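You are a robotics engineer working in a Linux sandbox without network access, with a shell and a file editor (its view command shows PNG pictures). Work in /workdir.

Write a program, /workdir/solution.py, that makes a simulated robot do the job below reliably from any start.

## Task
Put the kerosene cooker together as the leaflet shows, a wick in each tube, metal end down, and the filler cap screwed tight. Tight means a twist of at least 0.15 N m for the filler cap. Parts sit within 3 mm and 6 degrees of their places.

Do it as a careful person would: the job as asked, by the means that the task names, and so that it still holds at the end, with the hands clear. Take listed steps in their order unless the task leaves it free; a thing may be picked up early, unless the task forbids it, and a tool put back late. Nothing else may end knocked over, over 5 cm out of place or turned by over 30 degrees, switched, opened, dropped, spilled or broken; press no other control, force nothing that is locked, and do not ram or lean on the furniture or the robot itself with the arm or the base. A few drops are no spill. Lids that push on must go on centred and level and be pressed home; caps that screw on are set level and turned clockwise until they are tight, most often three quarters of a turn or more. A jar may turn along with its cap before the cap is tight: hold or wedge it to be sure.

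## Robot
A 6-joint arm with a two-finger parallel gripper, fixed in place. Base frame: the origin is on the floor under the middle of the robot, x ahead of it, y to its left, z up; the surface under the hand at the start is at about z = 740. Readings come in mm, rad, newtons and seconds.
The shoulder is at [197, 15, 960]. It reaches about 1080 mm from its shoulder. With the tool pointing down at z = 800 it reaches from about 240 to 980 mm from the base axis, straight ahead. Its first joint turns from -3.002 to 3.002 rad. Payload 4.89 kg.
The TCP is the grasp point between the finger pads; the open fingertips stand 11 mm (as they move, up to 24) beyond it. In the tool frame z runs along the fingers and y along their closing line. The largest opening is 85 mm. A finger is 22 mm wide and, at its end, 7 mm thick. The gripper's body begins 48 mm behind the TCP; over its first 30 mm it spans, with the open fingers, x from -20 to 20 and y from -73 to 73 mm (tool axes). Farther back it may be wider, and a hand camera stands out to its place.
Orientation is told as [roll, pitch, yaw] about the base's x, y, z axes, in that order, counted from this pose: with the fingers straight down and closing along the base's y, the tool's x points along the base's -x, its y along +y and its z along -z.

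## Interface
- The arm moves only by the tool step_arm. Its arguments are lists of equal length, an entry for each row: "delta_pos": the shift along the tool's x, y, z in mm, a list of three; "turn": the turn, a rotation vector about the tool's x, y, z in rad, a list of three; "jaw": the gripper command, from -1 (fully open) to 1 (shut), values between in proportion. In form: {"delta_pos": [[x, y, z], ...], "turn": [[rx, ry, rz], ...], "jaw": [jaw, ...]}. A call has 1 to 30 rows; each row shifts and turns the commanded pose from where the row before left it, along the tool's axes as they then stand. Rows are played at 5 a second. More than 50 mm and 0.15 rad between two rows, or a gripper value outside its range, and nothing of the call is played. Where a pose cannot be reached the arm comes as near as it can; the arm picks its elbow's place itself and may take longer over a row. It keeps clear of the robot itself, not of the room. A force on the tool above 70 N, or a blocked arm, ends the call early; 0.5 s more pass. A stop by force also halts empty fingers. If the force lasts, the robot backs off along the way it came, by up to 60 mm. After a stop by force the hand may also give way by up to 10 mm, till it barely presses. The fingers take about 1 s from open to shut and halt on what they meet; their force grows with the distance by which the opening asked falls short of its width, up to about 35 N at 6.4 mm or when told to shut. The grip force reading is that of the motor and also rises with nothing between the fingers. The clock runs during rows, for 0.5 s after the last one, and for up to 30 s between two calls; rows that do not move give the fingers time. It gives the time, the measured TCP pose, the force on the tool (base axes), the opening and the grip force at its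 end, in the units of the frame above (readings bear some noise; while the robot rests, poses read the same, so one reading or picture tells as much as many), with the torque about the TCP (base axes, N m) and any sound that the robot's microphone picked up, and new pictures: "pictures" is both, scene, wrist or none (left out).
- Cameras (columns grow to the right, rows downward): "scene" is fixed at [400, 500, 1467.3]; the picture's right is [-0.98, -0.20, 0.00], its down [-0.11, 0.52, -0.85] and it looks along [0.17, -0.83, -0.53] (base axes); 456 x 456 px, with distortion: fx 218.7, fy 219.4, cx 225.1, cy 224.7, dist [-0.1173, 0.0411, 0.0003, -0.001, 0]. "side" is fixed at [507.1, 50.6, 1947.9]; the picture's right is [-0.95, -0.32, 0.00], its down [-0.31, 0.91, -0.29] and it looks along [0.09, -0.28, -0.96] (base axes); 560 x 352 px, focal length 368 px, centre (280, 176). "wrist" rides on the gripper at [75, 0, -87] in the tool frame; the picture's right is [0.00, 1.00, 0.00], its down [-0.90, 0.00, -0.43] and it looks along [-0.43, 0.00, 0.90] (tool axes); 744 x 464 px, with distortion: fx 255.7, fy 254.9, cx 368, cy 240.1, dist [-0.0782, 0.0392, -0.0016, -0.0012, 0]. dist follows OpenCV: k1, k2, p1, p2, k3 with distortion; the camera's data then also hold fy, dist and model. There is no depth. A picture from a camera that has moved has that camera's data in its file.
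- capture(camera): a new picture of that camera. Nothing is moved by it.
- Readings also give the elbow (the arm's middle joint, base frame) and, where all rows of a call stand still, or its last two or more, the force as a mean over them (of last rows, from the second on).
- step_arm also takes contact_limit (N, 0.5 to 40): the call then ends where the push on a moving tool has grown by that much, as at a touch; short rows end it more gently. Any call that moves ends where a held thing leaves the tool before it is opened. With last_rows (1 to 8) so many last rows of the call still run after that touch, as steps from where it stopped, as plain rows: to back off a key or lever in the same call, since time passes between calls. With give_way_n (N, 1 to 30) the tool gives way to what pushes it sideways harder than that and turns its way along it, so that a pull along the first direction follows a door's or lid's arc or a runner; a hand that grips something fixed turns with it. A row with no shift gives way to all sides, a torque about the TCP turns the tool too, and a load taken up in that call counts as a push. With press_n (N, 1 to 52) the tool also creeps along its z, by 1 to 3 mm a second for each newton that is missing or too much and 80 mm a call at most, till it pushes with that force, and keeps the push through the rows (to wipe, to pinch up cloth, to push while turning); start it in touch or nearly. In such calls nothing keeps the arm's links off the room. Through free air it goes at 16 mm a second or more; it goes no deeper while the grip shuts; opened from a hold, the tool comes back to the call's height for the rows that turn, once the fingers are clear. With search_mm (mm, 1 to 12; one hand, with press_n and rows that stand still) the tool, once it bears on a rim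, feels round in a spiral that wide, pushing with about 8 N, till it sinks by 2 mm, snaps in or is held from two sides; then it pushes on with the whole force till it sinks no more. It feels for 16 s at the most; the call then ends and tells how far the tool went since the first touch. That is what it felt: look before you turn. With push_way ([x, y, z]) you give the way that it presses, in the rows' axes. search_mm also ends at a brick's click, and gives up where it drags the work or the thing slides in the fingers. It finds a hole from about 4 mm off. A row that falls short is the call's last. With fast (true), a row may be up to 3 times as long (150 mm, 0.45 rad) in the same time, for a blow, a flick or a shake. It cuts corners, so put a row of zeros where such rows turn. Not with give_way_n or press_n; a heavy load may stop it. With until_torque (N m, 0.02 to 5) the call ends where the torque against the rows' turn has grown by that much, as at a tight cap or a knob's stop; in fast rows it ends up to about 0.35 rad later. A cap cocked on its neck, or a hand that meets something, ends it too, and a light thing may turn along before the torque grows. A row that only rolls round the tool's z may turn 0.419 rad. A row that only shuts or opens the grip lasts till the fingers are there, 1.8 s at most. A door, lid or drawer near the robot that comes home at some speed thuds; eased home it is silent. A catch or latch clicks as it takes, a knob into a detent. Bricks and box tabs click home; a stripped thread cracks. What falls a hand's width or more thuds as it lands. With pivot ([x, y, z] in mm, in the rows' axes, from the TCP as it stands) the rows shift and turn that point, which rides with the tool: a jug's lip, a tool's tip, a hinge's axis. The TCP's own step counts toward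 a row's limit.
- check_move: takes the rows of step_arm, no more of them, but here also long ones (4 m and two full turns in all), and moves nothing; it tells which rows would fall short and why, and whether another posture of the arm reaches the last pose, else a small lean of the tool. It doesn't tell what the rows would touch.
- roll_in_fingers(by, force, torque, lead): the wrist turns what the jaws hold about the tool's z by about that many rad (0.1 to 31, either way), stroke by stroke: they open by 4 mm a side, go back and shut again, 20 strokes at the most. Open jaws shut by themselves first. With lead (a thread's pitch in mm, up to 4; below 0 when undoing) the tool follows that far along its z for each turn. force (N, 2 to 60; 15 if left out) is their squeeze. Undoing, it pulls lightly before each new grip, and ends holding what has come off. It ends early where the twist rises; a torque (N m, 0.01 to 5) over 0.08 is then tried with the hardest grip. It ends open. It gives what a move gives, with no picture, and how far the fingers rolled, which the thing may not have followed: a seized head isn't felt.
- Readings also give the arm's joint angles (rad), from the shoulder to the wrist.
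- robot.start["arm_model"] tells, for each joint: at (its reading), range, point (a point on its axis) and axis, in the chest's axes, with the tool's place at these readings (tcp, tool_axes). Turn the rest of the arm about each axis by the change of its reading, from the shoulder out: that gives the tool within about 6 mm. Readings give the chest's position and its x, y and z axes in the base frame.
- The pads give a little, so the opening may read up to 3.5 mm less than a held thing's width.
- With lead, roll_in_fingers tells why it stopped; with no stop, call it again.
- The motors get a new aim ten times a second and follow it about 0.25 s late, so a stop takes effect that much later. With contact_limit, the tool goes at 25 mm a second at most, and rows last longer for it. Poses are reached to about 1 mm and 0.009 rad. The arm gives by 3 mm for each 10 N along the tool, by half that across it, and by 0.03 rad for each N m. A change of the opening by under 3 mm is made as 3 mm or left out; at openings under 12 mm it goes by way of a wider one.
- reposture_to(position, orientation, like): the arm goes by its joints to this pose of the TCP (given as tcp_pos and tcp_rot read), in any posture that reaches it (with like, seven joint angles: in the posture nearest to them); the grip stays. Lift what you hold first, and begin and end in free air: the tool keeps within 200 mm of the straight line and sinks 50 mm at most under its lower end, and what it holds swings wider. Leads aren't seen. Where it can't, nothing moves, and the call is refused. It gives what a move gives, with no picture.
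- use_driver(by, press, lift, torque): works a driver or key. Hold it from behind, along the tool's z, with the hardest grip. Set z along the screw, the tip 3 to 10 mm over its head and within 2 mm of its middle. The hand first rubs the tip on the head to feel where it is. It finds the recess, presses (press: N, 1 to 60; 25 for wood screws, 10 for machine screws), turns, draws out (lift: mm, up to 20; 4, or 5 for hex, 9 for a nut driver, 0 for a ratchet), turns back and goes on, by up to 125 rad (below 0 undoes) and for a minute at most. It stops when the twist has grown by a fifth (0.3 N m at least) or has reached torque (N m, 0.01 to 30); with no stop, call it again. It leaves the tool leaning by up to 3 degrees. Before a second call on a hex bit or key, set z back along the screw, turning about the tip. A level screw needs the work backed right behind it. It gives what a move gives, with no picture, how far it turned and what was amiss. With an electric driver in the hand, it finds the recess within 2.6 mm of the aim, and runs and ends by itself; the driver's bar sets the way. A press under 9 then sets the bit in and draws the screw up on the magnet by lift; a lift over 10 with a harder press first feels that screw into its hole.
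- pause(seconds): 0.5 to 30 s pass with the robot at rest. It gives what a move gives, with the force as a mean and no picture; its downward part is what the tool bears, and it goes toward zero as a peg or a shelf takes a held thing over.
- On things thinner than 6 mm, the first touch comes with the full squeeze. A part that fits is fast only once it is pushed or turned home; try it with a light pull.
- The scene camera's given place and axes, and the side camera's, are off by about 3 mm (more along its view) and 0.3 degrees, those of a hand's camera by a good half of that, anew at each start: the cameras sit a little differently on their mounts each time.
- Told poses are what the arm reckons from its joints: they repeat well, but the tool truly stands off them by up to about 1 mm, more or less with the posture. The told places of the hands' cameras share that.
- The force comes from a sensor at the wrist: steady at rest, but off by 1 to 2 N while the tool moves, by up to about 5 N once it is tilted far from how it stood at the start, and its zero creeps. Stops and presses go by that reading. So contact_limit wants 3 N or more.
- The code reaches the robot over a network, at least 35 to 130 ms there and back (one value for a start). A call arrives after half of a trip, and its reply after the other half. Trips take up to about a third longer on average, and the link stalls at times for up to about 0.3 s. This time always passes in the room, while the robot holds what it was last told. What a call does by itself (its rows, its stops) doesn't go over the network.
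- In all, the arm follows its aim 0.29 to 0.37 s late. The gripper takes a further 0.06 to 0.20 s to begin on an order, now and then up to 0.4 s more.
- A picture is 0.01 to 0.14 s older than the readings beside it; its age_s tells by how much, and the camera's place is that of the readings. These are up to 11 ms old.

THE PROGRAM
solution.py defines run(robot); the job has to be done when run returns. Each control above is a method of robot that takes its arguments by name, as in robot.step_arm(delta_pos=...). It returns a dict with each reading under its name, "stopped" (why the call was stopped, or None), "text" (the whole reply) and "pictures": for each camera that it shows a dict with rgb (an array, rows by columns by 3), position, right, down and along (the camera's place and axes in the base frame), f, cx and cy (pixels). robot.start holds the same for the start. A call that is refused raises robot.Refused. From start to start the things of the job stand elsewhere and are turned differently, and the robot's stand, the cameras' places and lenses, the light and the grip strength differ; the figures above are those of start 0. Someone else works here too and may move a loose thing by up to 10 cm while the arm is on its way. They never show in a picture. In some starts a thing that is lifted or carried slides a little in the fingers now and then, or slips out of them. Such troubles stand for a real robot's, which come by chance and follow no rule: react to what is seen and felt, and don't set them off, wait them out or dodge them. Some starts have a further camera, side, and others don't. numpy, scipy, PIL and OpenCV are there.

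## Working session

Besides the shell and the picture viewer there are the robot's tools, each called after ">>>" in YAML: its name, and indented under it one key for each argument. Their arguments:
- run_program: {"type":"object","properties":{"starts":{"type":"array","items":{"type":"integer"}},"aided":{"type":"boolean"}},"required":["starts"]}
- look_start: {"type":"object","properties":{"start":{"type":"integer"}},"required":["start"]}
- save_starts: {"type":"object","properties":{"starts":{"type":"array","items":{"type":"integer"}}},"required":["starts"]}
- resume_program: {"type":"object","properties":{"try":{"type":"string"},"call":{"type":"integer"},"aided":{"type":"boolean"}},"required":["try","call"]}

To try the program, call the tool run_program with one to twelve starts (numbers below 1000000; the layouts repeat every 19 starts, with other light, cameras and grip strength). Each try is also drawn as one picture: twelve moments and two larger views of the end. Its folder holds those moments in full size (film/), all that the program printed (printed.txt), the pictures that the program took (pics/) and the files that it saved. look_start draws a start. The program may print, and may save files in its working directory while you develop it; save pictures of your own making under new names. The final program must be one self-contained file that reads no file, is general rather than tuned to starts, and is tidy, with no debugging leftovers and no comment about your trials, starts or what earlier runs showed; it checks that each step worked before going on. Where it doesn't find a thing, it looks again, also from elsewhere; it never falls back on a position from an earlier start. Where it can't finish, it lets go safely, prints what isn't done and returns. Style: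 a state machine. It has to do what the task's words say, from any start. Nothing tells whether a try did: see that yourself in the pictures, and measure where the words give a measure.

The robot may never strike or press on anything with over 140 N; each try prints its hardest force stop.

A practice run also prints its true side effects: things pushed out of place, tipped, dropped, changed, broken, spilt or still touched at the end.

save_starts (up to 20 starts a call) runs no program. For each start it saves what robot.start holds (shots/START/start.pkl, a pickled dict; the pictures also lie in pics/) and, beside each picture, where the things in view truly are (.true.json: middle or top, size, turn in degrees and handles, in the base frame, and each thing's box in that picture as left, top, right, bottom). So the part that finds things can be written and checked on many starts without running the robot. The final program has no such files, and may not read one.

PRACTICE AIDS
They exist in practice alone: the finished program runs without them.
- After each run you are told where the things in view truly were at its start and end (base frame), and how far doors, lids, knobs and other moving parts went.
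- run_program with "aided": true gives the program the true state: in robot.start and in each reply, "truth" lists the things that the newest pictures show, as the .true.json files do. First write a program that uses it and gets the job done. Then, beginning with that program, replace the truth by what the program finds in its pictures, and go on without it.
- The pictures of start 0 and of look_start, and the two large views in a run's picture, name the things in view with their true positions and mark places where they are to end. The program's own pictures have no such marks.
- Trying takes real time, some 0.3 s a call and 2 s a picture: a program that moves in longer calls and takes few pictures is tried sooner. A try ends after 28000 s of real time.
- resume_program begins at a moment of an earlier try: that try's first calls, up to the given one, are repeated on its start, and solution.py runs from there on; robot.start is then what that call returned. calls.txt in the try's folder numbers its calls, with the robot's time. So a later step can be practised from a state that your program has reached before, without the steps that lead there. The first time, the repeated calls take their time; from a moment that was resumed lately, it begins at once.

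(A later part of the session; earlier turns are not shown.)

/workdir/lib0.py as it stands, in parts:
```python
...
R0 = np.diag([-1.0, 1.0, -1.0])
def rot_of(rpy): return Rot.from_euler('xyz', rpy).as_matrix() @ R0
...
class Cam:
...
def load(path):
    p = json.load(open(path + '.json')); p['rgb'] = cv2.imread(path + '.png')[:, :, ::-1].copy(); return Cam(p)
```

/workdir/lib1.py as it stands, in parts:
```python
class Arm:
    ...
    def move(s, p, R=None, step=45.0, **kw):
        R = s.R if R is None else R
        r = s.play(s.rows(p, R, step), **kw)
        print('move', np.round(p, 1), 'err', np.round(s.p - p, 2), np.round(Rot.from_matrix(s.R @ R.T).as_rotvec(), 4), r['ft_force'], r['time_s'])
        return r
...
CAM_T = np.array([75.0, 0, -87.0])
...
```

View /workdir/pics/m1.png

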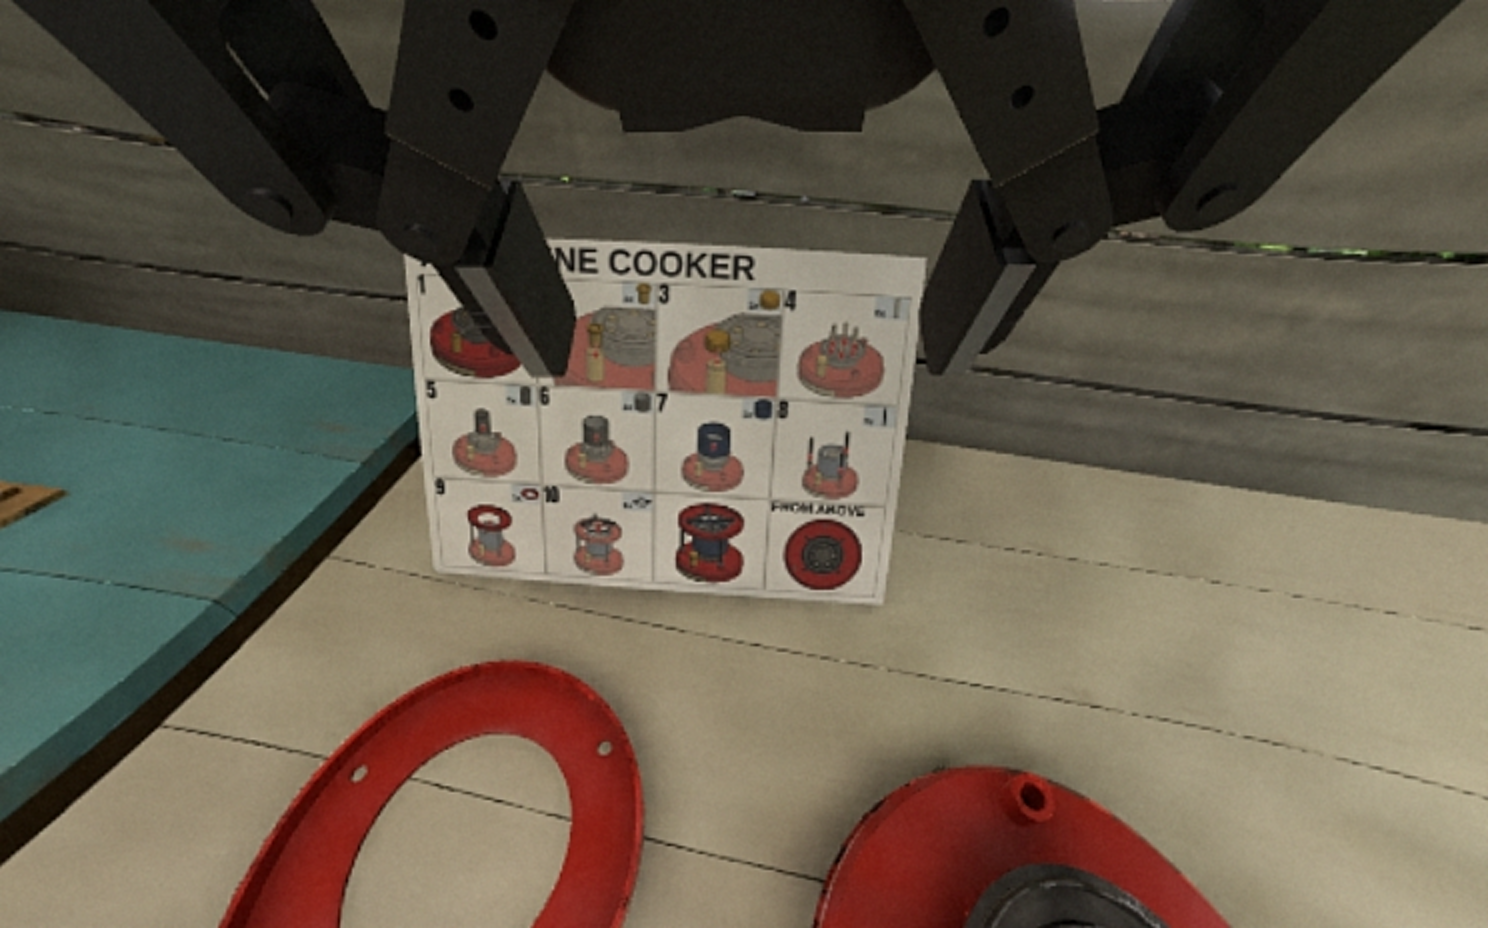

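```bash
cd /workdir; cat > kin.py <<'E'
import numpy as np, pickle
from scipy.spatial.transform import Rotation as Rot
for s in (0,1,7,14):
    d=pickle.load(open(f'shots/{s}/start.pkl','rb')); m=d['arm_model']
    P=np.array(m['point']);A=np.array(m['axis']);T=np.array(m['tcp'])
    a=A[1]; pl=lambda v: v-a*(a@v)
    print(P[0], 'upper',np.linalg.norm(pl(P[3]-P[1])),'fore',np.linalg.norm(pl(P[4]-P[3])),'lat',a@(P[6]-P[0]),'d5',(P[5]-P[6])@A[5],'tool',(T-P[5])@A[6], np.round(m['at'],3))
    print(m['range'])
E
python3 kin.py; grep -A22 "===== 17" survey.txt | cut -c1-100
```

```text
[60.  0.  0.] upper 425.0267463913179 fore 392.0248058905695 lat 133.97986 d5 99.92329000000001 tool 242.01107 [-1.458  0.102  0.     1.692  1.795  1.571 -1.459]
[[-2.96706, 2.96706], [-1.65806, 1.95477], [0.0, 0.0], [0.03491, 2.86234], [-1.15192, 4.76475], [-2.96706, 2.96706], [-3.05433, 3.05433]]
[60.  0.  0.] upper 425.02980154981685 fore 392.02971774798084 lat 133.95154 d5 100.01285000000003 tool 242.01277000000005 [-0.211 -0.012  0.     1.741  1.73   1.571 -0.213]
[[-2.96706, 2.96706], [-1.65806, 1.95477], [0.0, 0.0], [0.03491, 2.86234], [-1.15192, 4.76475], [-2.96706, 2.96706], [-3.05433, 3.05433]]
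[60.  0.  0.] upper 424.962272601103 fore 392.0058417404725 lat 134.11462999999998 d5 100.02187000000006 tool 242.09895999999998 [0.419 0.202 0.    1.593 1.794 1.57  0.42 ]
[[-2.96706, 2.96706], [-1.65806, 1.95477], [0.0, 0.0], [0.03491, 2.86234], [-1.15192, 4.76475], [-2.96706, 2.96706], [-3.05433, 3.05433]]
[60.  0.  0.] upper 424.93630433699735 fore 391.95956408440173 lat 133.77424 d5 100.00121 tool 242.07361000000003 [-0.356 -0.244  0.     2.132  1.887  1.573 -0.357]
[[-2.96706, 2.96706], [-1.65806, 1.95477], [0.0, 0.0], [0.03491, 2.86234], [-1.15192, 4.76475], [-2.96706, 2.96706], [-3.05433, 3.05433]]
===== 17 [458.2, 249.3, 1044.0] [0.0, 0.0, 0.0] ['scene', 'wrist', 'side'] [0.271, -0.07, 0.0, 1.892
    scene [ 400. -500. 1467.] (456, 456, 3) 184.2 [-0.1173  0.0411  0.0003 -0.001   0.    ]
    wrist [ 382.  250. 1131.] (464, 744, 3) 255.7 [-0.0782  0.0392 -0.0016 -0.0012  0.    ]
    side [ 646. -197. 1967.] (352, 560, 3) 269.2 None
   filler cap [505.0, -127.0, 748.0] [35.0, 35.0, 17.0] -44.0 0 [740.0, 757.0] {}
   fuel strainer [515.0, -55.0, 754.0] [26.0, 26.0, 29.0] 52.0 0 [740.0, 769.0] {}
   heat shield [294.0, -546.0, 785.0] [128.0, 128.0, 90.0] -128.0 0 [740.0, 830.0] {}
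   inner burner sleeve [511.0, -440.0, 782.0] [56.0, 56.0, 84.0] -142.0 0 [740.0, 824.0] {}
   leg holder [753.0, 145.0, 754.0] [50.0, 130.0, 28.0] -43.0 0 [740.0, 768.0] {}
   outer burner sleeve [377.0, -401.0, 780.0] [98.0, 98.0, 80.0] 4.0 0 [740.0, 820.0] {}
   pot grate [556.0, -637.0, 754.0] [176.0, 176.0, 29.0] 152.0 0 [740.0, 769.0] {}
   stove leg [723.0, 112.0, 828.0] [24.0, 24.0, 156.0] -133.0 0 [750.0, 906.0] {}
   stove leg [753.0, 145.0, 828.0] [24.0, 24.0, 156.0] -133.0 0 [750.0, 906.0] {}
   stove leg [784.0, 177.0, 828.0] [24.0, 24.0, 156.0] -133.0 0 [750.0, 906.0] {}
   stove tank [622.0, -260.0, 791.0] [244.0, 244.0, 103.0] -132.0 0 [740.0, 843.0] {}
   stove wick [582.0, -65.0, 777.0] [10.0, 10.0, 62.0] -134.0 0 [746.0, 808.0] {}
   stove wick [605.0, -41.0, 777.0] [10.0, 10.0, 62.0] -134.0 0 [746.0, 808.0] {}
   stove wick [629.0, -16.0, 777.0] [10.0, 10.0, 62.0] -134.0 0 [746.0, 808.0] {}
   stove wick [653.0, 8.0, 777.0] [10.0, 10.0, 62.0] -134.0 0 [746.0, 808.0] {}
   top ring [850.0, -59.0, 749.0] [235.0, 235.0, 18.0] -124.0 0 [740.0, 758.0] {}
===== 18 [461.2, -289.1, 1104.3] [-0.002, -0.002, 0.0] ['scene', 'wrist', 'side'] [-0.899, -0.035, 0
    scene [ 400.  650. 1307.] (456, 456, 3) 214.2 [-0.1173  0.0411  0.0003 -0.001   0.    ]
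    wrist [ 387. -290. 1192.] (464, 744, 3) 255.7 [-0.0782  0.0392 -0.0016 -0.0012  0.    ]
```

```bash
cd /workdir; cat >> lib1.py <<'E'
def stretch(p, R):
    z = R[:, 2]; W = np.asarray(p, float) - 242 * z - [60, 0, 960]
    q1 = np.arctan2(W[1], W[0]) - np.arcsin(134 / np.hypot(W[0], W[1]))
    a = np.array([-np.sin(q1), np.cos(q1), 0]); w = np.cross(a, z); w /= np.linalg.norm(w)
    V = W + 100 * w - 134 * a
    return np.linalg.norm(V), np.arctan2(z @ np.cross(w, R[:, 0]), w @ R[:, 0])
def lean(yaw, pitch, roll=0.0):
    return Rot.from_euler('z', yaw).as_matrix() @ Rot.from_euler('y', -pitch).as_matrix() @ Rot.from_euler('z', roll).as_matrix() @ R0
def view_pose(target, R, dist, off=0.0):
    d = R @ np.array([-np.sin(off), 0, np.cos(off)])
    return np.asarray(target, float) - d * dist - R @ CAM_T
E
cat > ex1.py <<'E'
D = np.radians
def poses():
    out = []
    def add(t, yaw, pitch, dist, off=10, snap=True):
        R = lean(D(yaw), D(pitch)); out.append((view_pose(t, R, dist, D(off)), R, snap))
    def via(p, yaw=0, pitch=0): out.append((np.array(p, float), lean(D(yaw), D(pitch)), False))
    via([600, -100, 1100])
    T = [622, -260, 820]
    add(T, 0, 0, 200); add(T, -45, 0, 170); add(T, -90, 0, 170)
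    add(T, -45, 25, 200, 15); add(T, -45, 45, 240, 15); add(T, -10, 50, 250, 15)
    via([600, -200, 1100], -45, 30)
    L = np.array([1020, -345, 890.])
    add(L, -42, 45, 300, 10); add(L + [30, -30, 50], -42, 45, 190, 10); add(L + [-45, -60, -10], -42, 45, 170, 10); add(L + [50, 50, -10], -42, 45, 170, 10)
    add(L + [-70, -30, -80], -42, 42, 170, 10); add(L + [20, 70, -80], -42, 42, 170, 10)
    via([700, -100, 1100], 0, 30)
    add([850, -59, 745], -10, 10, 190); add([850, -59, 745], -20, 40, 230, 15)
    via([700, 0, 1100], 0, 30)
    add([753, 145, 830], 0, 55, 200, 15); add([753, 145, 900], 0, 55, 170, 10); add([753, 145, 900], 0, 0, 150, 10)
    via([600, 0, 1000], 0, 30)
    add([640, -5, 780], 0, 45, 170, 12); add([510, -90, 755], 0, 40, 175, 12); add([510, -90, 755], 0, 0, 160, 12)
    via([450, -300, 1000], -45, 20)
    add([450, -420, 790], -60, 40, 230, 15); add([450, -420, 790], -60, 0, 200, 10)
    via([500, -500, 1000], -45, 20)
    add([556, -637, 755], -60, 0, 190, 10); add([556, -637, 755], -60, 40, 200, 15)
    via([500, -500, 1000], -45, 20)
    add([294, -546, 800], -60, 0, 190, 10)
    return out
def run(robot):
    a = Arm(robot)
    for p, R, snap in poses():
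        a.move(p, R); a.move(p, R) if np.linalg.norm(a.p - p) > 5 else None
        if snap: a.snap()
E
cat lib0.py lib1.py ex1.py > solution.py; python3 -c "
from solution import *
for p,R,s in poses(): print(p.round(),(p+R@CAM_T).round(),np.round(stretch(p,R),2),s)"
```

```text
[ 600. -100. 1100.] [ 525. -100. 1187.] [ 5.7711e+02 -4.3000e-01] False
[ 662. -260.  930.] [ 587. -260. 1017.] [582.12  -0.61] True
[ 654. -292.  900.] [ 601. -239.  987.] [5.7795e+02 1.2000e-01] True
[ 622. -305.  900.] [ 622. -230.  987.] [556.23   0.86] True
[ 605. -243.  926.] [ 531. -169.  973.] [4.1909e+02 1.5000e-01] True
[ 556. -194.  932.] [ 475. -113.  940.] [2.9526e+02 1.7000e-01] True
[ 512. -241.  927.] [ 399. -221.  926.] [241.48  -0.67] True
[ 600. -200. 1100.] [ 523. -123. 1138.] [4.7047e+02 2.2000e-01] False
[ 923. -257. 1054.] [ 837. -181. 1062.] [6.9238e+02 2.6000e-01] True
[1019. -348. 1040.] [ 934. -271. 1049.] [8.0254e+02 2.2000e-01] True
[ 957. -388.  969.] [ 872. -312.  978.] [7.4236e+02 1.6000e-01] True
[1052. -278.  969.] [ 967. -202.  978.] [8.0405e+02 2.8000e-01] True
[ 935. -362.  900.] [ 850. -285.  915.] [7.1158e+02 1.8000e-01] True
[1025. -262.  900.] [ 940. -185.  915.] [7.7317e+02 3.0000e-01] True
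[ 700. -100. 1100.] [ 592. -100. 1138.] [ 5.2021e+02 -3.9000e-01] False
[874. -63. 851.] [786. -48. 924.] [ 6.7344e+02 -7.0000e-02] True
[779. -33. 858.] [673.   5. 877.] [4.8126e+02 1.1000e-01] True
[ 700.    0. 1100.] [ 592.    0. 1138.] [ 5.1183e+02 -2.3000e-01] False
[679. 145. 910.] [565. 145. 898.] [3.6743e+02 1.0000e-02] True
[713. 145. 983.] [599. 145. 972.] [4.0893e+02 1.0000e-02] True
[802. 145. 961.] [ 727.  145. 1048.] [6.8824e+02 1.0000e-02] True
[ 600.    0. 1000.] [ 492.    0. 1038.] [ 3.6916e+02 -2.8000e-01] False
[612.  -5. 864.] [497.  -5. 873.] [ 2.8345e+02 -2.7000e-01] True
[485. -90. 844.] [372. -90. 863.] [165.57  -0.68] True
[552. -90. 825.] [477. -90. 912.] [396.19  -0.45] True
[ 450. -300. 1000.] [ 379. -229. 1056.] [ 3.7513e+02 -1.7000e-01] False
[ 412. -355.  903.] [ 356. -257.  922.] [ 2.5728e+02 -1.0000e-02] True
[ 470. -455.  900.] [ 433. -390.  987.] [ 5.2986e+02 -1.0000e-02] True
[ 500. -500. 1000.] [ 429. -429. 1056.] [ 5.2834e+02 -2.9000e-01] False
[ 577. -673.  855.] [ 540. -608.  942.] [ 7.5094e+02 -3.0000e-02] True
[ 531. -593.  851.] [ 474. -495.  870.] [ 5.1242e+02 -3.0000e-02] True
[ 500. -500. 1000.] [ 429. -429. 1056.] [ 5.2834e+02 -2.9000e-01] False
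[ 315. -582.  900.] [ 278. -517.  987.] [ 5.5236e+02 -3.2000e-01] True
```

>>> run_program:
  starts: [17]

```text
start 17: the program ran to its end; ended at 61 s after 58 calls; force stops 0; side effects: none; picture: runs/005_start17/film.png
truly, at the start (base frame, mm): stove tank middle [622.0, -260.0, 791.0], turned -132.0 degrees; stove wick middle [653.0, 8.0, 777.0], turned -134.0 degrees; stove wick middle [629.0, -16.0, 777.0], turned -134.0 degrees; stove wick middle [605.0, -41.0, 777.0], turned -134.0 degrees; stove wick middle [582.0, -65.0, 777.0], turned -134.0 degrees; inner burner sleeve middle [511.0, -440.0, 782.0], turned -142.0 degrees; outer burner sleeve middle [377.0, -401.0, 780.0], turned 4.0 degrees; heat shield middle [294.0, -546.0, 785.0], turned -128.0 degrees; stove leg middle [784.0, 177.0, 828.0], turned -133.0 degrees; stove leg middle [753.0, 145.0, 828.0], turned -133.0 degrees; stove leg middle [723.0, 112.0, 828.0], turned -133.0 degrees; top ring middle [850.0, -59.0, 749.0], turned -124.0 degrees; pot grate middle [556.0, -637.0, 754.0], turned 152.0 degrees; fuel strainer middle [515.0, -55.0, 754.0], turned 52.0 degrees; filler cap middle [505.0, -127.0, 748.0], turned -44.0 degrees; leg holder middle [753.0, 145.0, 754.0], turned -43.0 degrees
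truly, at the end (base frame, mm): stove tank middle [622.0, -260.0, 791.0], turned -132.0 degrees; inner burner sleeve middle [511.0, -440.0, 782.0], turned -142.0 degrees; outer burner sleeve middle [377.0, -401.0, 780.0], turned 4.0 degrees; heat shield middle [294.0, -546.0, 785.0], turned -128.0 degrees; stove leg middle [784.0, 177.0, 828.0], turned -133.0 degrees; stove leg middle [753.0, 145.0, 828.0], turned -133.0 degrees; stove leg middle [723.0, 112.0, 828.0], turned -133.0 degrees; top ring middle [850.0, -59.0, 749.0], turned -124.0 degrees; pot grate middle [556.0, -637.0, 754.0], turned 152.0 degrees; fuel strainer middle [515.0, -55.0, 754.0], turned 52.0 degrees; filler cap middle [505.0, -127.0, 748.0], turned -44.0 degrees
 [ 600. -200. 1100.] err [ 0.6  0.1 -0.4] [-0.0027  0.0022 -0.0056] [0.1, 0.2, -0.2] 15.7
move [ 922.5 -257.2 1053.6] err [-0.    1.11 -1.29] [0.0049 0.0055 0.005 ] [-0.3, 0.3, 0.2] 18.2
move [1019.5 -347.5 1040.5] err [0.53 0.01 0.21] [-0.0018  0.0022  0.0002] [0.6, 0.3, 0.3] 19.5
move [ 956.6 -388.5  969. ] err [-0.34  0.67  1.28] [-0.0055 -0.004   0.0036] [0.1, 1.9, 2.2] 20.9
move [1051.6 -278.5  969. ] err [ 1.16 -0.43 -1.02] [-0.0008  0.0012 -0.0054] [0.4, -0.6, 0.6] 22.6
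move [ 935.1 -361.6  900.2] err [ 0.17 -0.09  0.51] [-0.0003 -0.0037  0.002 ] [0.5, 1.6, 0.8] 24.1
move [1025.1 -261.6  900.2] err [-0.13 -0.29 -0.59] [0.0042 0.0003 0.0007] [0.1, -0.1, 0.0] 25.6
move [ 700. -100. 1100.] err [0.7 0.2 0.9] [-0.     -0.0014 -0.002 ] [-0.7, -0.8, 0.5] 28.4
move [873.6 -63.2 850.9] err [-0.42  0.56  0.21] [ 0.0003  0.0015 -0.0035] [-0.7, -0.7, 0.4] 30.5
move [779.5 -33.3 858.5] err [-0.2  -0.46 -0.39] [0.     0.0001 0.0021] [-0.3, -0.5, 0.3] 32.1
move [ 700.    0. 1100.] err [-0.3  0.2 -0.1] [0.     0.0036 0.    ] [-0.8, -0.8, 0.2] 34.1
move [679.3 145.  909.9] err [ 0.45 -0.3   0.16] [ 0.0034 -0.0001 -0.0041] [-0.8, -0.9, 1.5] 36.0
move [713.2 145.  983.4] err [ 0.29 -0.1  -0.08] [-0.0023 -0.0051  0.0037] [-1.3, -0.8, 0.5] 37.2
move [802.  145.  960.7] err [-0.05  0.3   0.18] [-0.     0.003  0.003] [0.0, -0.8, 0.3] 39.4
move [ 600.    0. 1000.] err [-0.3  1.1 -0.4] [-0.0017 -0.0054 -0.006 ] [-0.5, -0.5, 0.8] 41.3
move [612.   -5.  864.1] err [-0.58 -0.7   0.4 ] [-0.0014  0.0054  0.0056] [-0.4, -0.7, 1.1] 42.8
move [485.5 -90.  844.3] err [-0.27  1.   -0.6 ] [ 0.     -0.0039  0.002 ] [-0.6, -0.9, 0.7] 44.4
move [551.7 -90.  824.5] err [-0.13 -0.6  -0.4 ] [ 0.     0.007 -0.005] [-0.3, -0.3, -0.3] 46.5
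move [ 450. -300. 1000.] err [-0.2 -0.6 -0.2] [ 0.0032 -0.0088 -0.0005] [0.1, 0.1, 0.4] 48.7
move [ 412.5 -355.   903.5] err [-0.59 -0.18  0.21] [0.     0.0062 0.0027] [-0.1, 1.2, 0.3] 50.2
move [ 470.1 -454.9  900. ] err [0.26 0.18 0.04] [0.     0.     0.0022] [-0.2, -0.1, 0.1] 51.9
move [ 500. -500. 1000.] err [-0.5 -0.2  0.2] [-0.0027 -0.     -0.0053] [-0.2, 0.0, -0.2] 53.5
move [ 577.  -673.4  855.1] err [ 0.5   0.48 -0.21] [0.0017 0.001  0.0032] [-0.3, -0.3, 0.0] 55.5
move [ 530.8 -593.3  851.3] err [-0.07  0.11  0.22] [-0.0024  0.0004 -0.0011] [1.0, 0.0, 0.2] 57.5
move [ 500. -500. 1000.] err [ 0.  -0.3  0.2] [-0.0015 -0.0055 -0.0026] [0.1, 0.2, -0.2] 59.1
move [ 315.  -582.4  900.1] err [-0.5   0.08  0.09] [0.0026 0.0015 0.0052] [0.4, -0.3, 0.3] 61.0
```

```bash
cd /workdir; ls runs/005_start17/pics/*wrist.png | xargs -n1 basename | tr '\n' ' '; cat > leaf.py <<'E'
from lib0 import *
import glob
fs=sorted(glob.glob('runs/005_start17/pics/*wrist.png'))[1:]
ims=[cv2.rotate(cv2.imread(f),cv2.ROTATE_180)[150:,130:-130] for f in fs[7:12]]
ims=[ims[0],ims[1],ims[3],ims[4]]
cv2.imwrite('pics/m1.png',cv2.resize(np.vstack([np.hstack(ims[:2]),np.hstack(ims[2:])]),None,fx=2,fy=2,interpolation=cv2.INTER_CUBIC))
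E
python3 leaf.py
```

```text
000_wrist.png 003_wrist.png 006_wrist.png 008_wrist.png 010_wrist.png 013_wrist.png 015_wrist.png 019_wrist.png 021_wrist.png 023_wrist.png 025_wrist.png 028_wrist.png 030_wrist.png 034_wrist.png 036_wrist.png 040_wrist.png 042_wrist.png 044_wrist.png 048_wrist.png 050_wrist.png 053_wrist.png 056_wrist.png 059_wrist.png 062_wrist.png 065_wrist.png 068_wrist.png 
```

View /workdir/pics/m1.png

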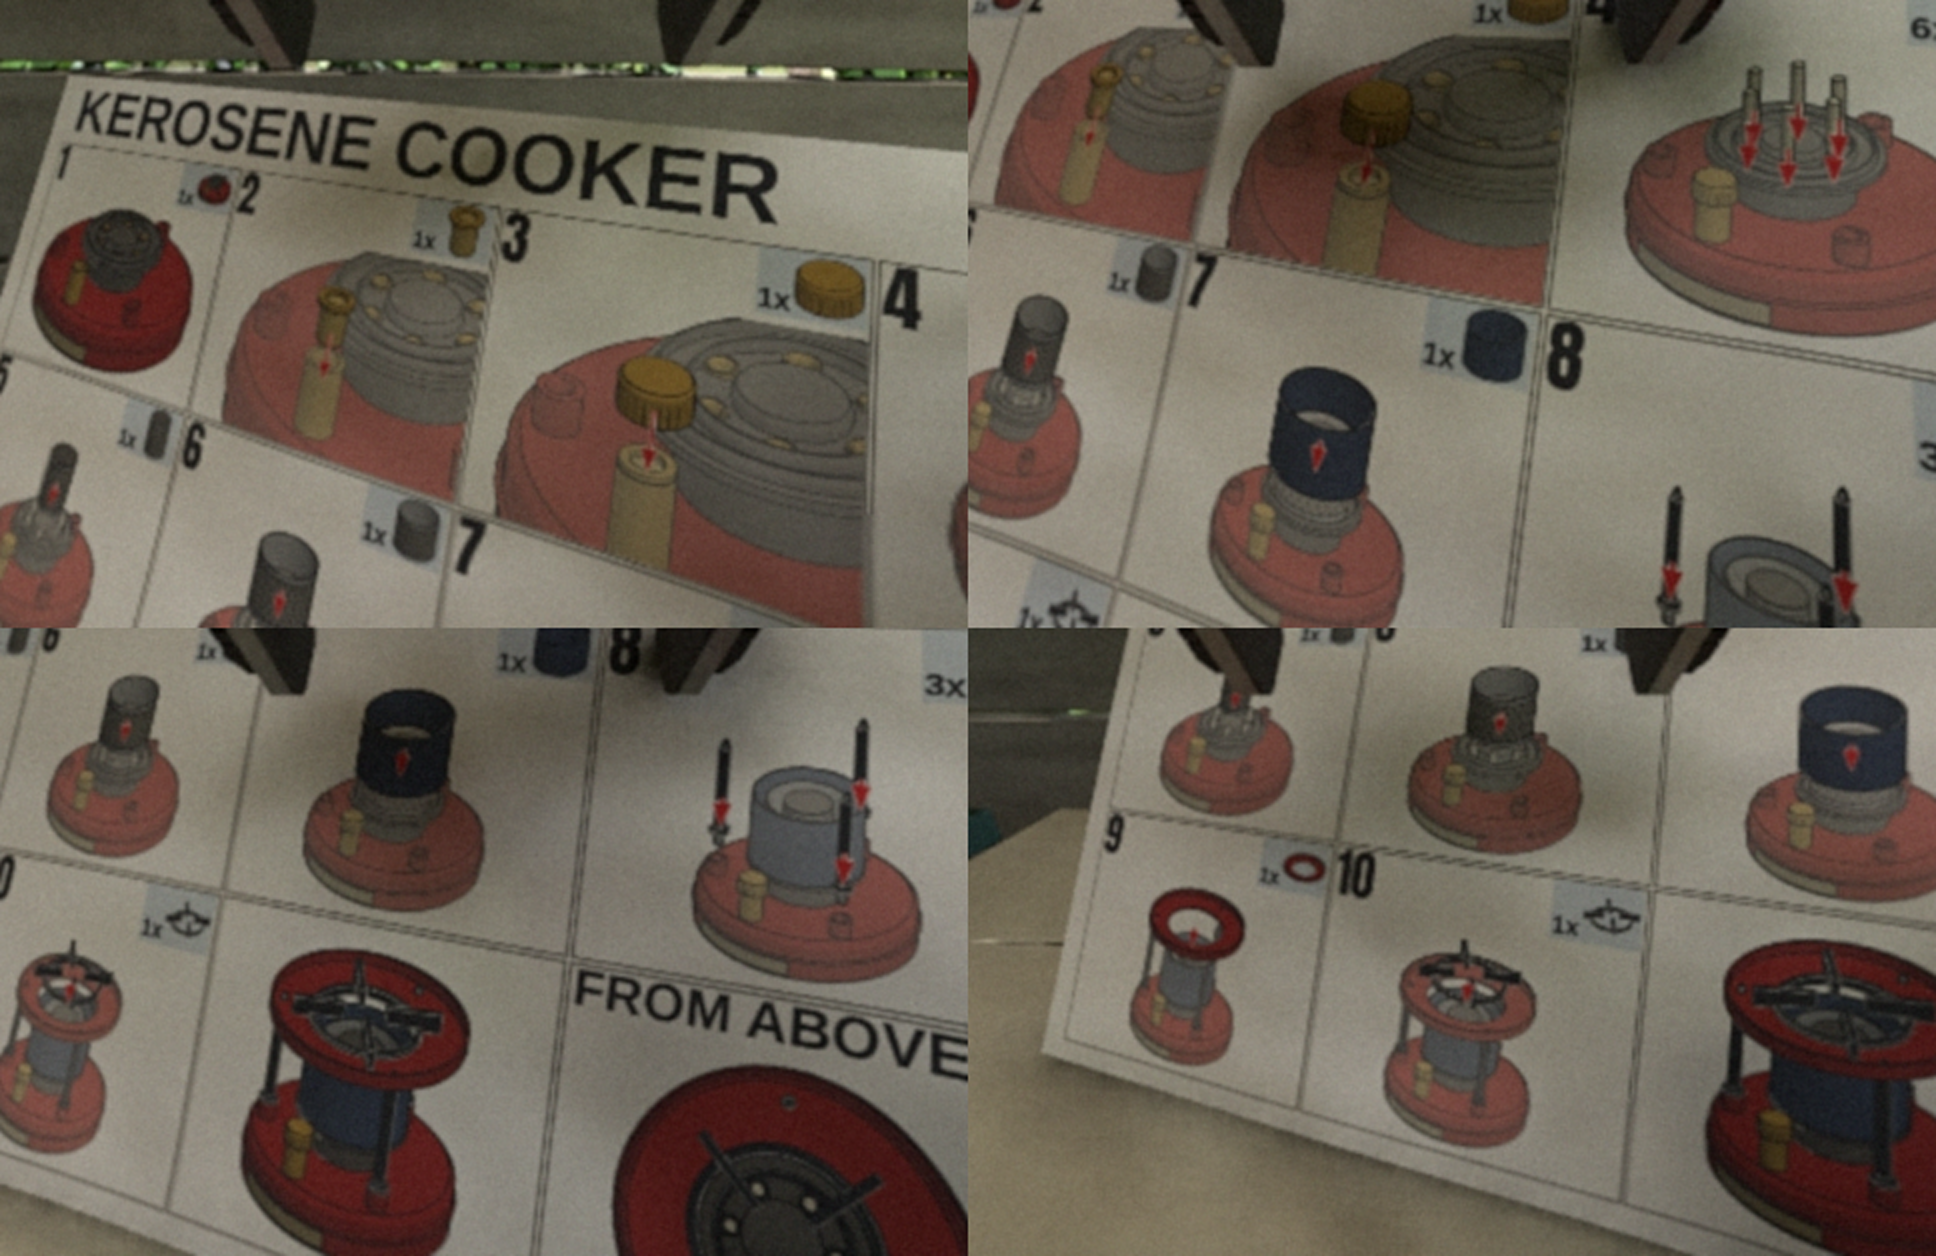

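```bash
cd /workdir; cat > crop.py <<'E'
import sys, cv2, numpy as np
# crop.py out cols scale gain file:x0,y0,x1,y1 ...
out=sys.argv[1]; cols=int(sys.argv[2]); sc=float(sys.argv[3]); g=float(sys.argv[4]); ims=[]
for a in sys.argv[5:]:
    f,_,b=a.partition(':'); im=cv2.imread(f)
    if b:
        x0,y0,x1,y1=map(int,b.split(',')); im=im[y0:y1,x0:x1]
    im=(255*(im/255.)**(1/g)).astype(np.uint8)
    im=cv2.resize(im,None,fx=sc,fy=sc,interpolation=cv2.INTER_CUBIC if sc>1 else cv2.INTER_AREA)
    cv2.putText(im,f.split('/')[-1][:-4],(5,16),0,0.5,(0,255,255),1); ims.append(im)
h=max(i.shape[0] for i in ims); w=max(i.shape[1] for i in ims)
ims=[cv2.copyMakeBorder(i,0,h-i.shape[0],0,w-i.shape[1],0) for i in ims]
while len(ims)%cols: ims.append(np.zeros_like(ims[0]))
cv2.imwrite(out,np.vstack([np.hstack(ims[i:i+cols]) for i in range(0,len(ims),cols)]))
E
P=runs/005_start17/pics; B=200,20,540,320; python3 crop.py pics/m1.png 2 2.4 1.4 $P/006_wrist.png:$B $P/013_wrist.png:$B $P/040_wrist.png:$B $P/042_wrist.png:$B;  python3 crop.py pics/m2.png 2 2.4 1.4 $P/048_wrist.png:$B $P/050_wrist.png:$B $P/036_wrist.png:$B $P/065_wrist.png:$B
```

```text
(no output)
```

View /workdir/pics/m1.png

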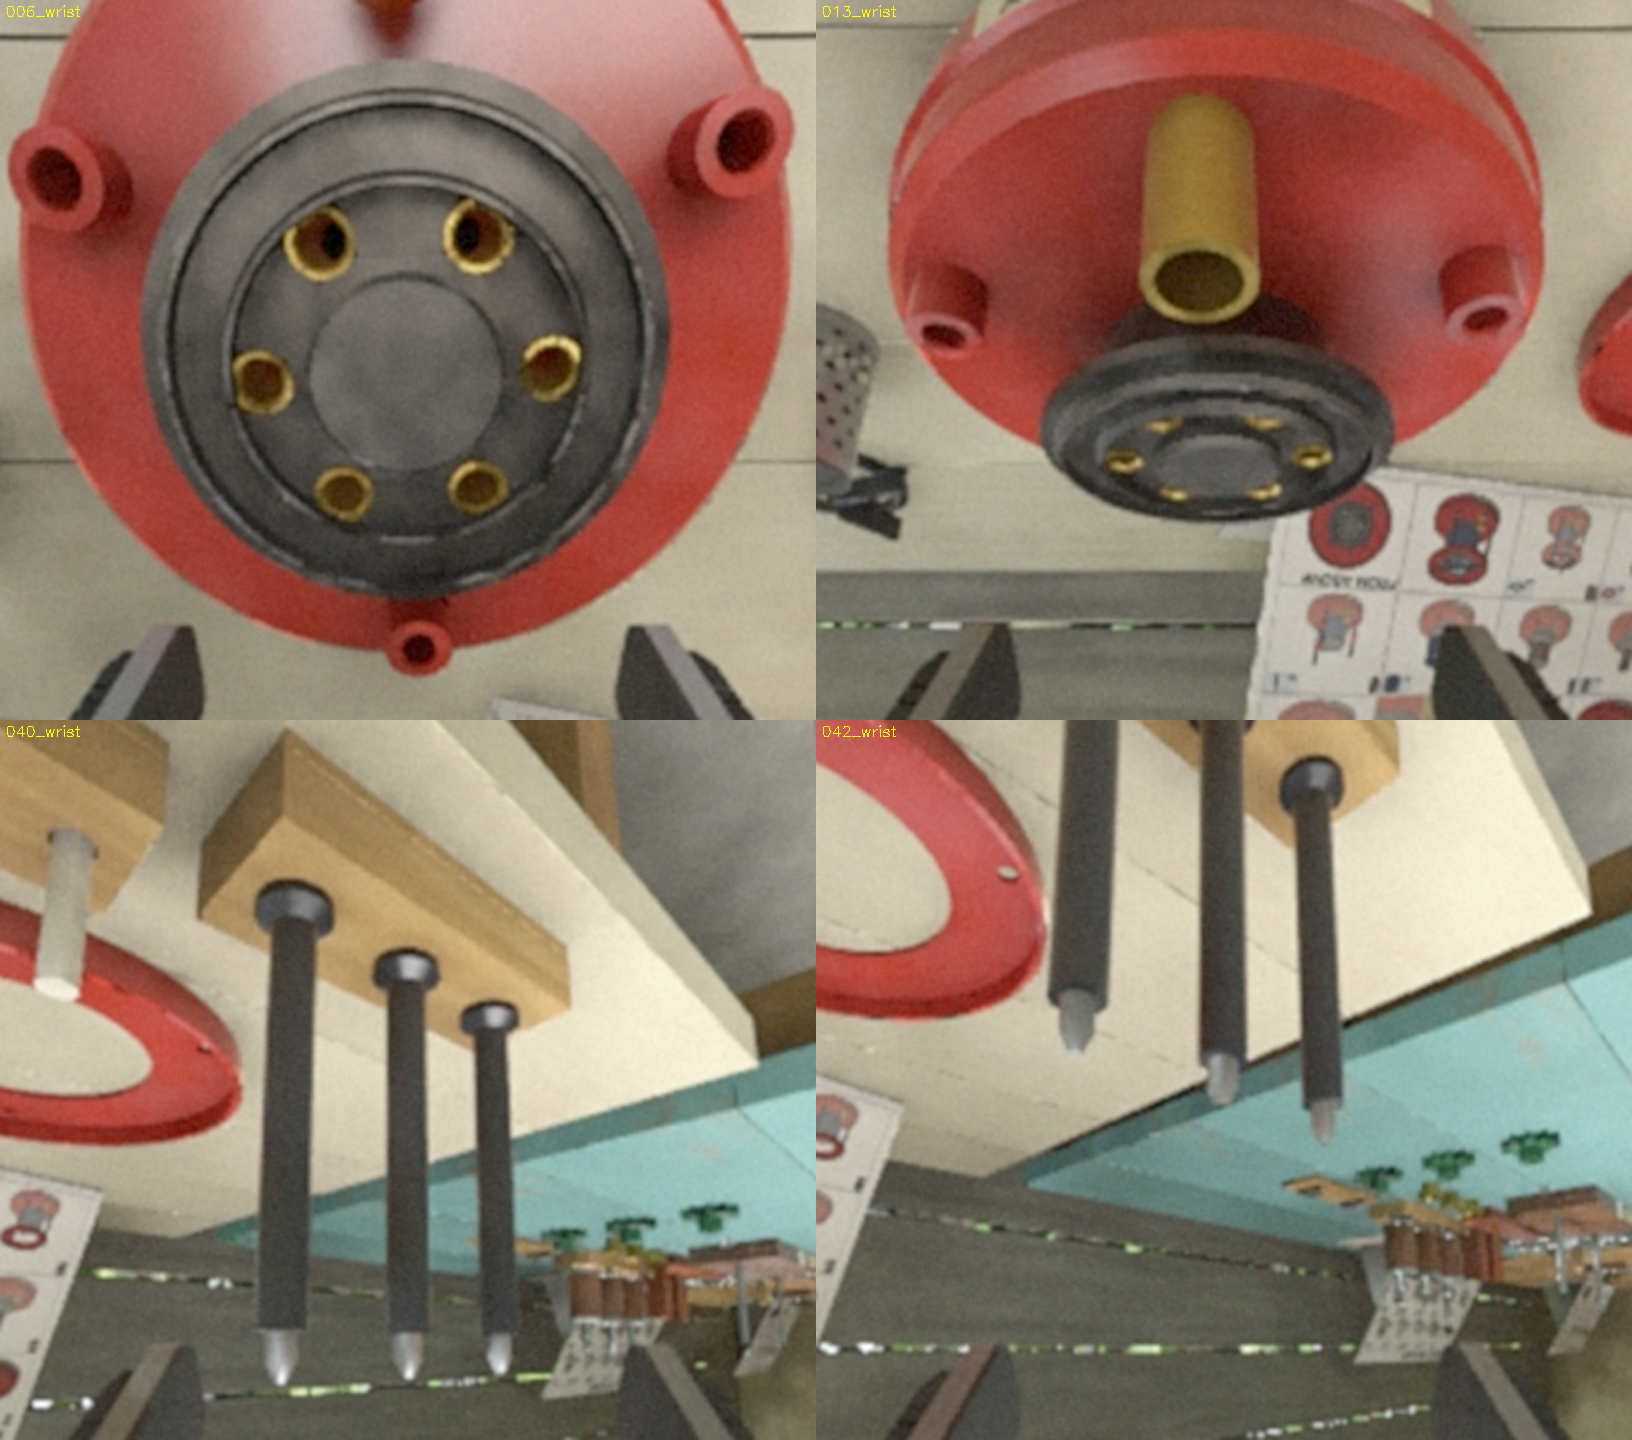

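View /workdir/pics/m2.png

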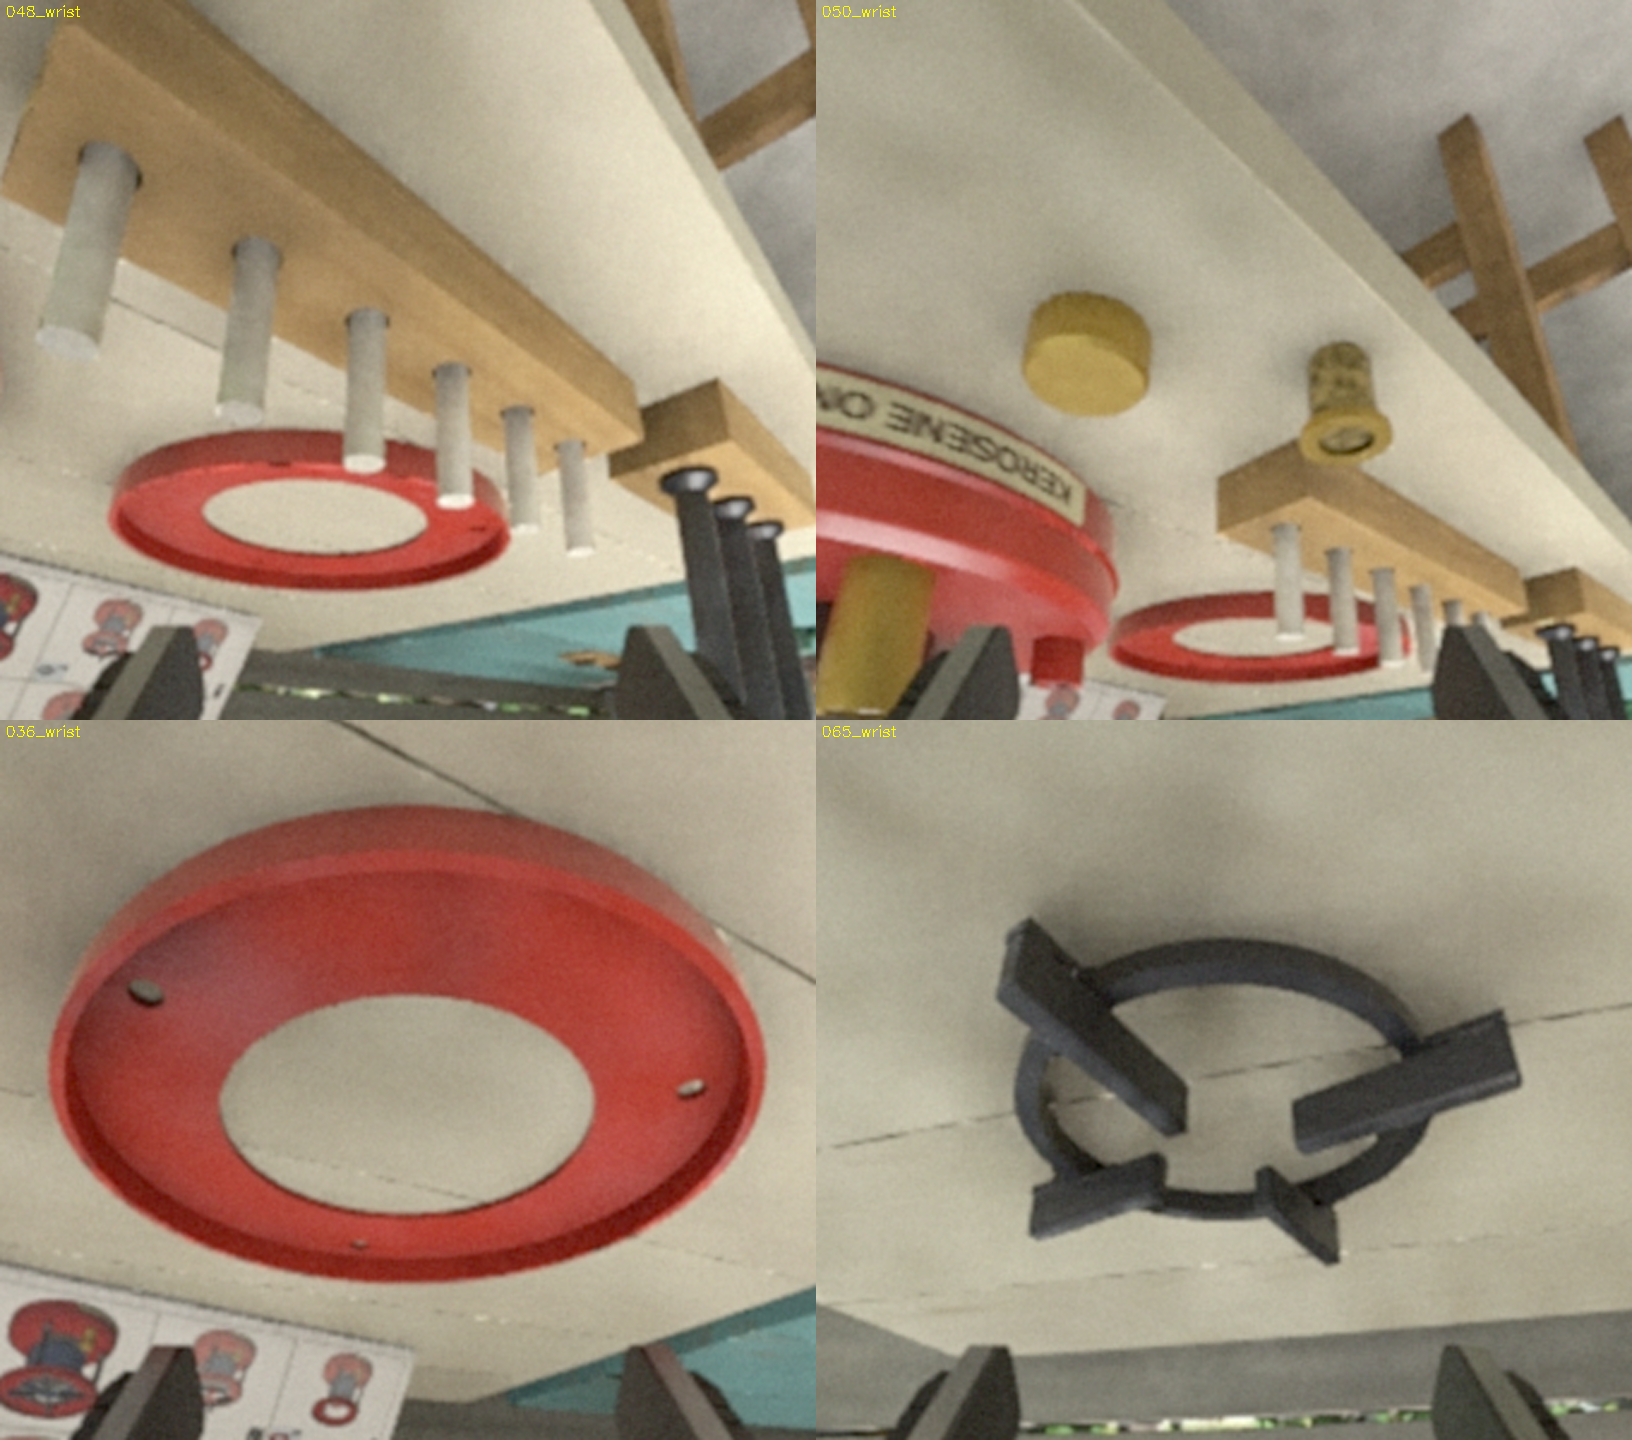

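```bash
cd /workdir; grep -E "^   [a-z]" survey.txt | sed -E 's/\[[^]]*\]//; s/\] -?[0-9.]+ /] /' | sort | uniq -c; python3 - <<'E'
from lib0 import *
ims=[]
for s in range(19):
    d=pickle.load(open(f'shots/{s}/start.pkl','rb')); c=Cam(d['pictures']['wrist']); R=rot_of(d['tcp_rot'])
    m=d['arm_model']; R2=np.array(m['tool_axes']).T
    Ct = np.array([[0, 1, 0], [-0.9029, 0, -0.43], [-0.43, 0, 0.9029]]).T
    t=R2.T@(c.pos-d['tcp_pos']); e=Rot.from_matrix(R2.T@c.R.T@Ct.T).as_rotvec()
    print(s,t.round(1),np.degrees(e).round(2),d['grip_width'],c.K[0,0],c.K[1,1],c.K[0,2],c.K[1,2], c.rgb.shape)
    im=c.rgb[:,:,::-1]; im=(255*(im/255.)**0.6).astype(np.uint8)
    im=np.hstack([im[265:305,250:290],im[265:305,450:490]]); im=cv2.resize(im,None,fx=4,fy=4,interpolation=cv2.INTER_NEAREST)
    im[:,[80,120,200,240]]=(0,255,0); im[[44,104]]=(0,255,0); ims.append(im)
ims.append(ims[0]*0)
cv2.imwrite('pics/m1.png',np.vstack([np.hstack(ims[i:i+4]) for i in range(0,20,4)]))
E
```

```text
     11    filler cap  [35.0, 35.0, 17.0] 0 [740.0, 757.0] {}
     19    fuel strainer  [26.0, 26.0, 29.0] 0 [740.0, 769.0] {}
     19    heat shield  [128.0, 128.0, 90.0] 0 [740.0, 830.0] {}
     19    inner burner sleeve  [56.0, 56.0, 84.0] 0 [740.0, 824.0] {}
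      1    leg holder  [50.0, 130.0, 28.0] 0 [740.0, 768.0] {}
     19    outer burner sleeve  [98.0, 98.0, 80.0] 0 [740.0, 820.0] {}
     19    pot grate  [176.0, 176.0, 29.0] 0 [740.0, 769.0] {}
     57    stove leg  [24.0, 24.0, 156.0] 0 [750.0, 906.0] {}
     19    stove tank  [244.0, 244.0, 103.0] 0 [740.0, 843.0] {}
     86    stove wick  [10.0, 10.0, 62.0] 0 [746.0, 808.0] {}
     19    top ring  [235.0, 235.0, 18.0] 0 [740.0, 758.0] {}
      3    wick holder  [200.0, 45.0, 26.0] 0 [740.0, 766.0] {}
0 [ 74.4   0.6 -87.1] [ 0.04  0.01 -0.04] 85.1 255.7 254.9 368.0 240.1 (464, 744, 3)
1 [ 76.3   0.3 -87.5] [-0.02 -0.04 -0.05] 85.2 255.7 254.9 368.0 240.1 (464, 744, 3)
2 [ 73.7   1.1 -87.4] [-0.05 -0.03 -0.05] 85.3 255.7 254.9 368.0 240.1 (464, 744, 3)
3 [ 74.4  -1.3 -87.4] [-0.06 -0.01  0.07] 85.3 255.7 254.9 368.0 240.1 (464, 744, 3)
4 [ 76.1  -0.7 -87.1] [0.02 0.1  0.03] 85.0 255.7 254.9 368.0 240.1 (464, 744, 3)
5 [ 74.3  -1.5 -87.5] [-0.08 -0.02  0.02] 85.2 255.7 254.9 368.0 240.1 (464, 744, 3)
6 [ 76.2   0.  -87.4] [-0.03 -0.01  0.09] 85.1 255.7 254.9 368.0 240.1 (464, 744, 3)
7 [ 73.9   0.4 -87.4] [ 0.17 -0.09 -0.03] 85.2 255.7 254.9 368.0 240.1 (464, 744, 3)
8 [ 74.3  -0.8 -87.4] [-0.03 -0.09 -0.07] 85.2 255.7 254.9 368.0 240.1 (464, 744, 3)
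9 [ 73.7  -0.4 -87.5] [ 0.01 -0.03 -0.03] 85.3 255.7 254.9 368.0 240.1 (464, 744, 3)
10 [ 76.2   1.  -87.3] [ 0.05 -0.08 -0.01] 85.1 255.7 254.9 368.0 240.1 (464, 744, 3)
11 [ 74.4   1.2 -87.4] [-0.14 -0.05  0.11] 85.2 255.7 254.9 368.0 240.1 (464, 744, 3)
12 [ 74.6   1.8 -87.5] [ 0.04  0.01 -0.01] 85.1 255.7 254.9 368.0 240.1 (464, 744, 3)
13 [ 76.   -0.5 -87.7] [-0.02 -0.09 -0.02] 85.1 255.7 254.9 368.0 240.1 (464, 744, 3)
14 [ 74.8  -0.9 -87.3] [ 0.03 -0.12  0.06] 85.3 255.7 254.9 368.0 240.1 (464, 744, 3)
15 [ 75.7   1.3 -87.2] [-0.06  0.01 -0.07] 85.1 255.7 254.9 368.0 240.1 (464, 744, 3)
16 [ 75.7   1.  -87.3] [ 0.05 -0.01  0.06] 85.1 255.7 254.9 368.0 240.1 (464, 744, 3)
17 [ 75.8   1.2 -87.4] [ 0.01  0.01 -0.04] 85.1 255.7 254.9 368.0 240.1 (464, 744, 3)
18 [ 74.1  -1.3 -87.3] [ 0.01 -0.01  0.02] 85.3 255.7 254.9 368.0 240.1 (464, 744, 3)
```

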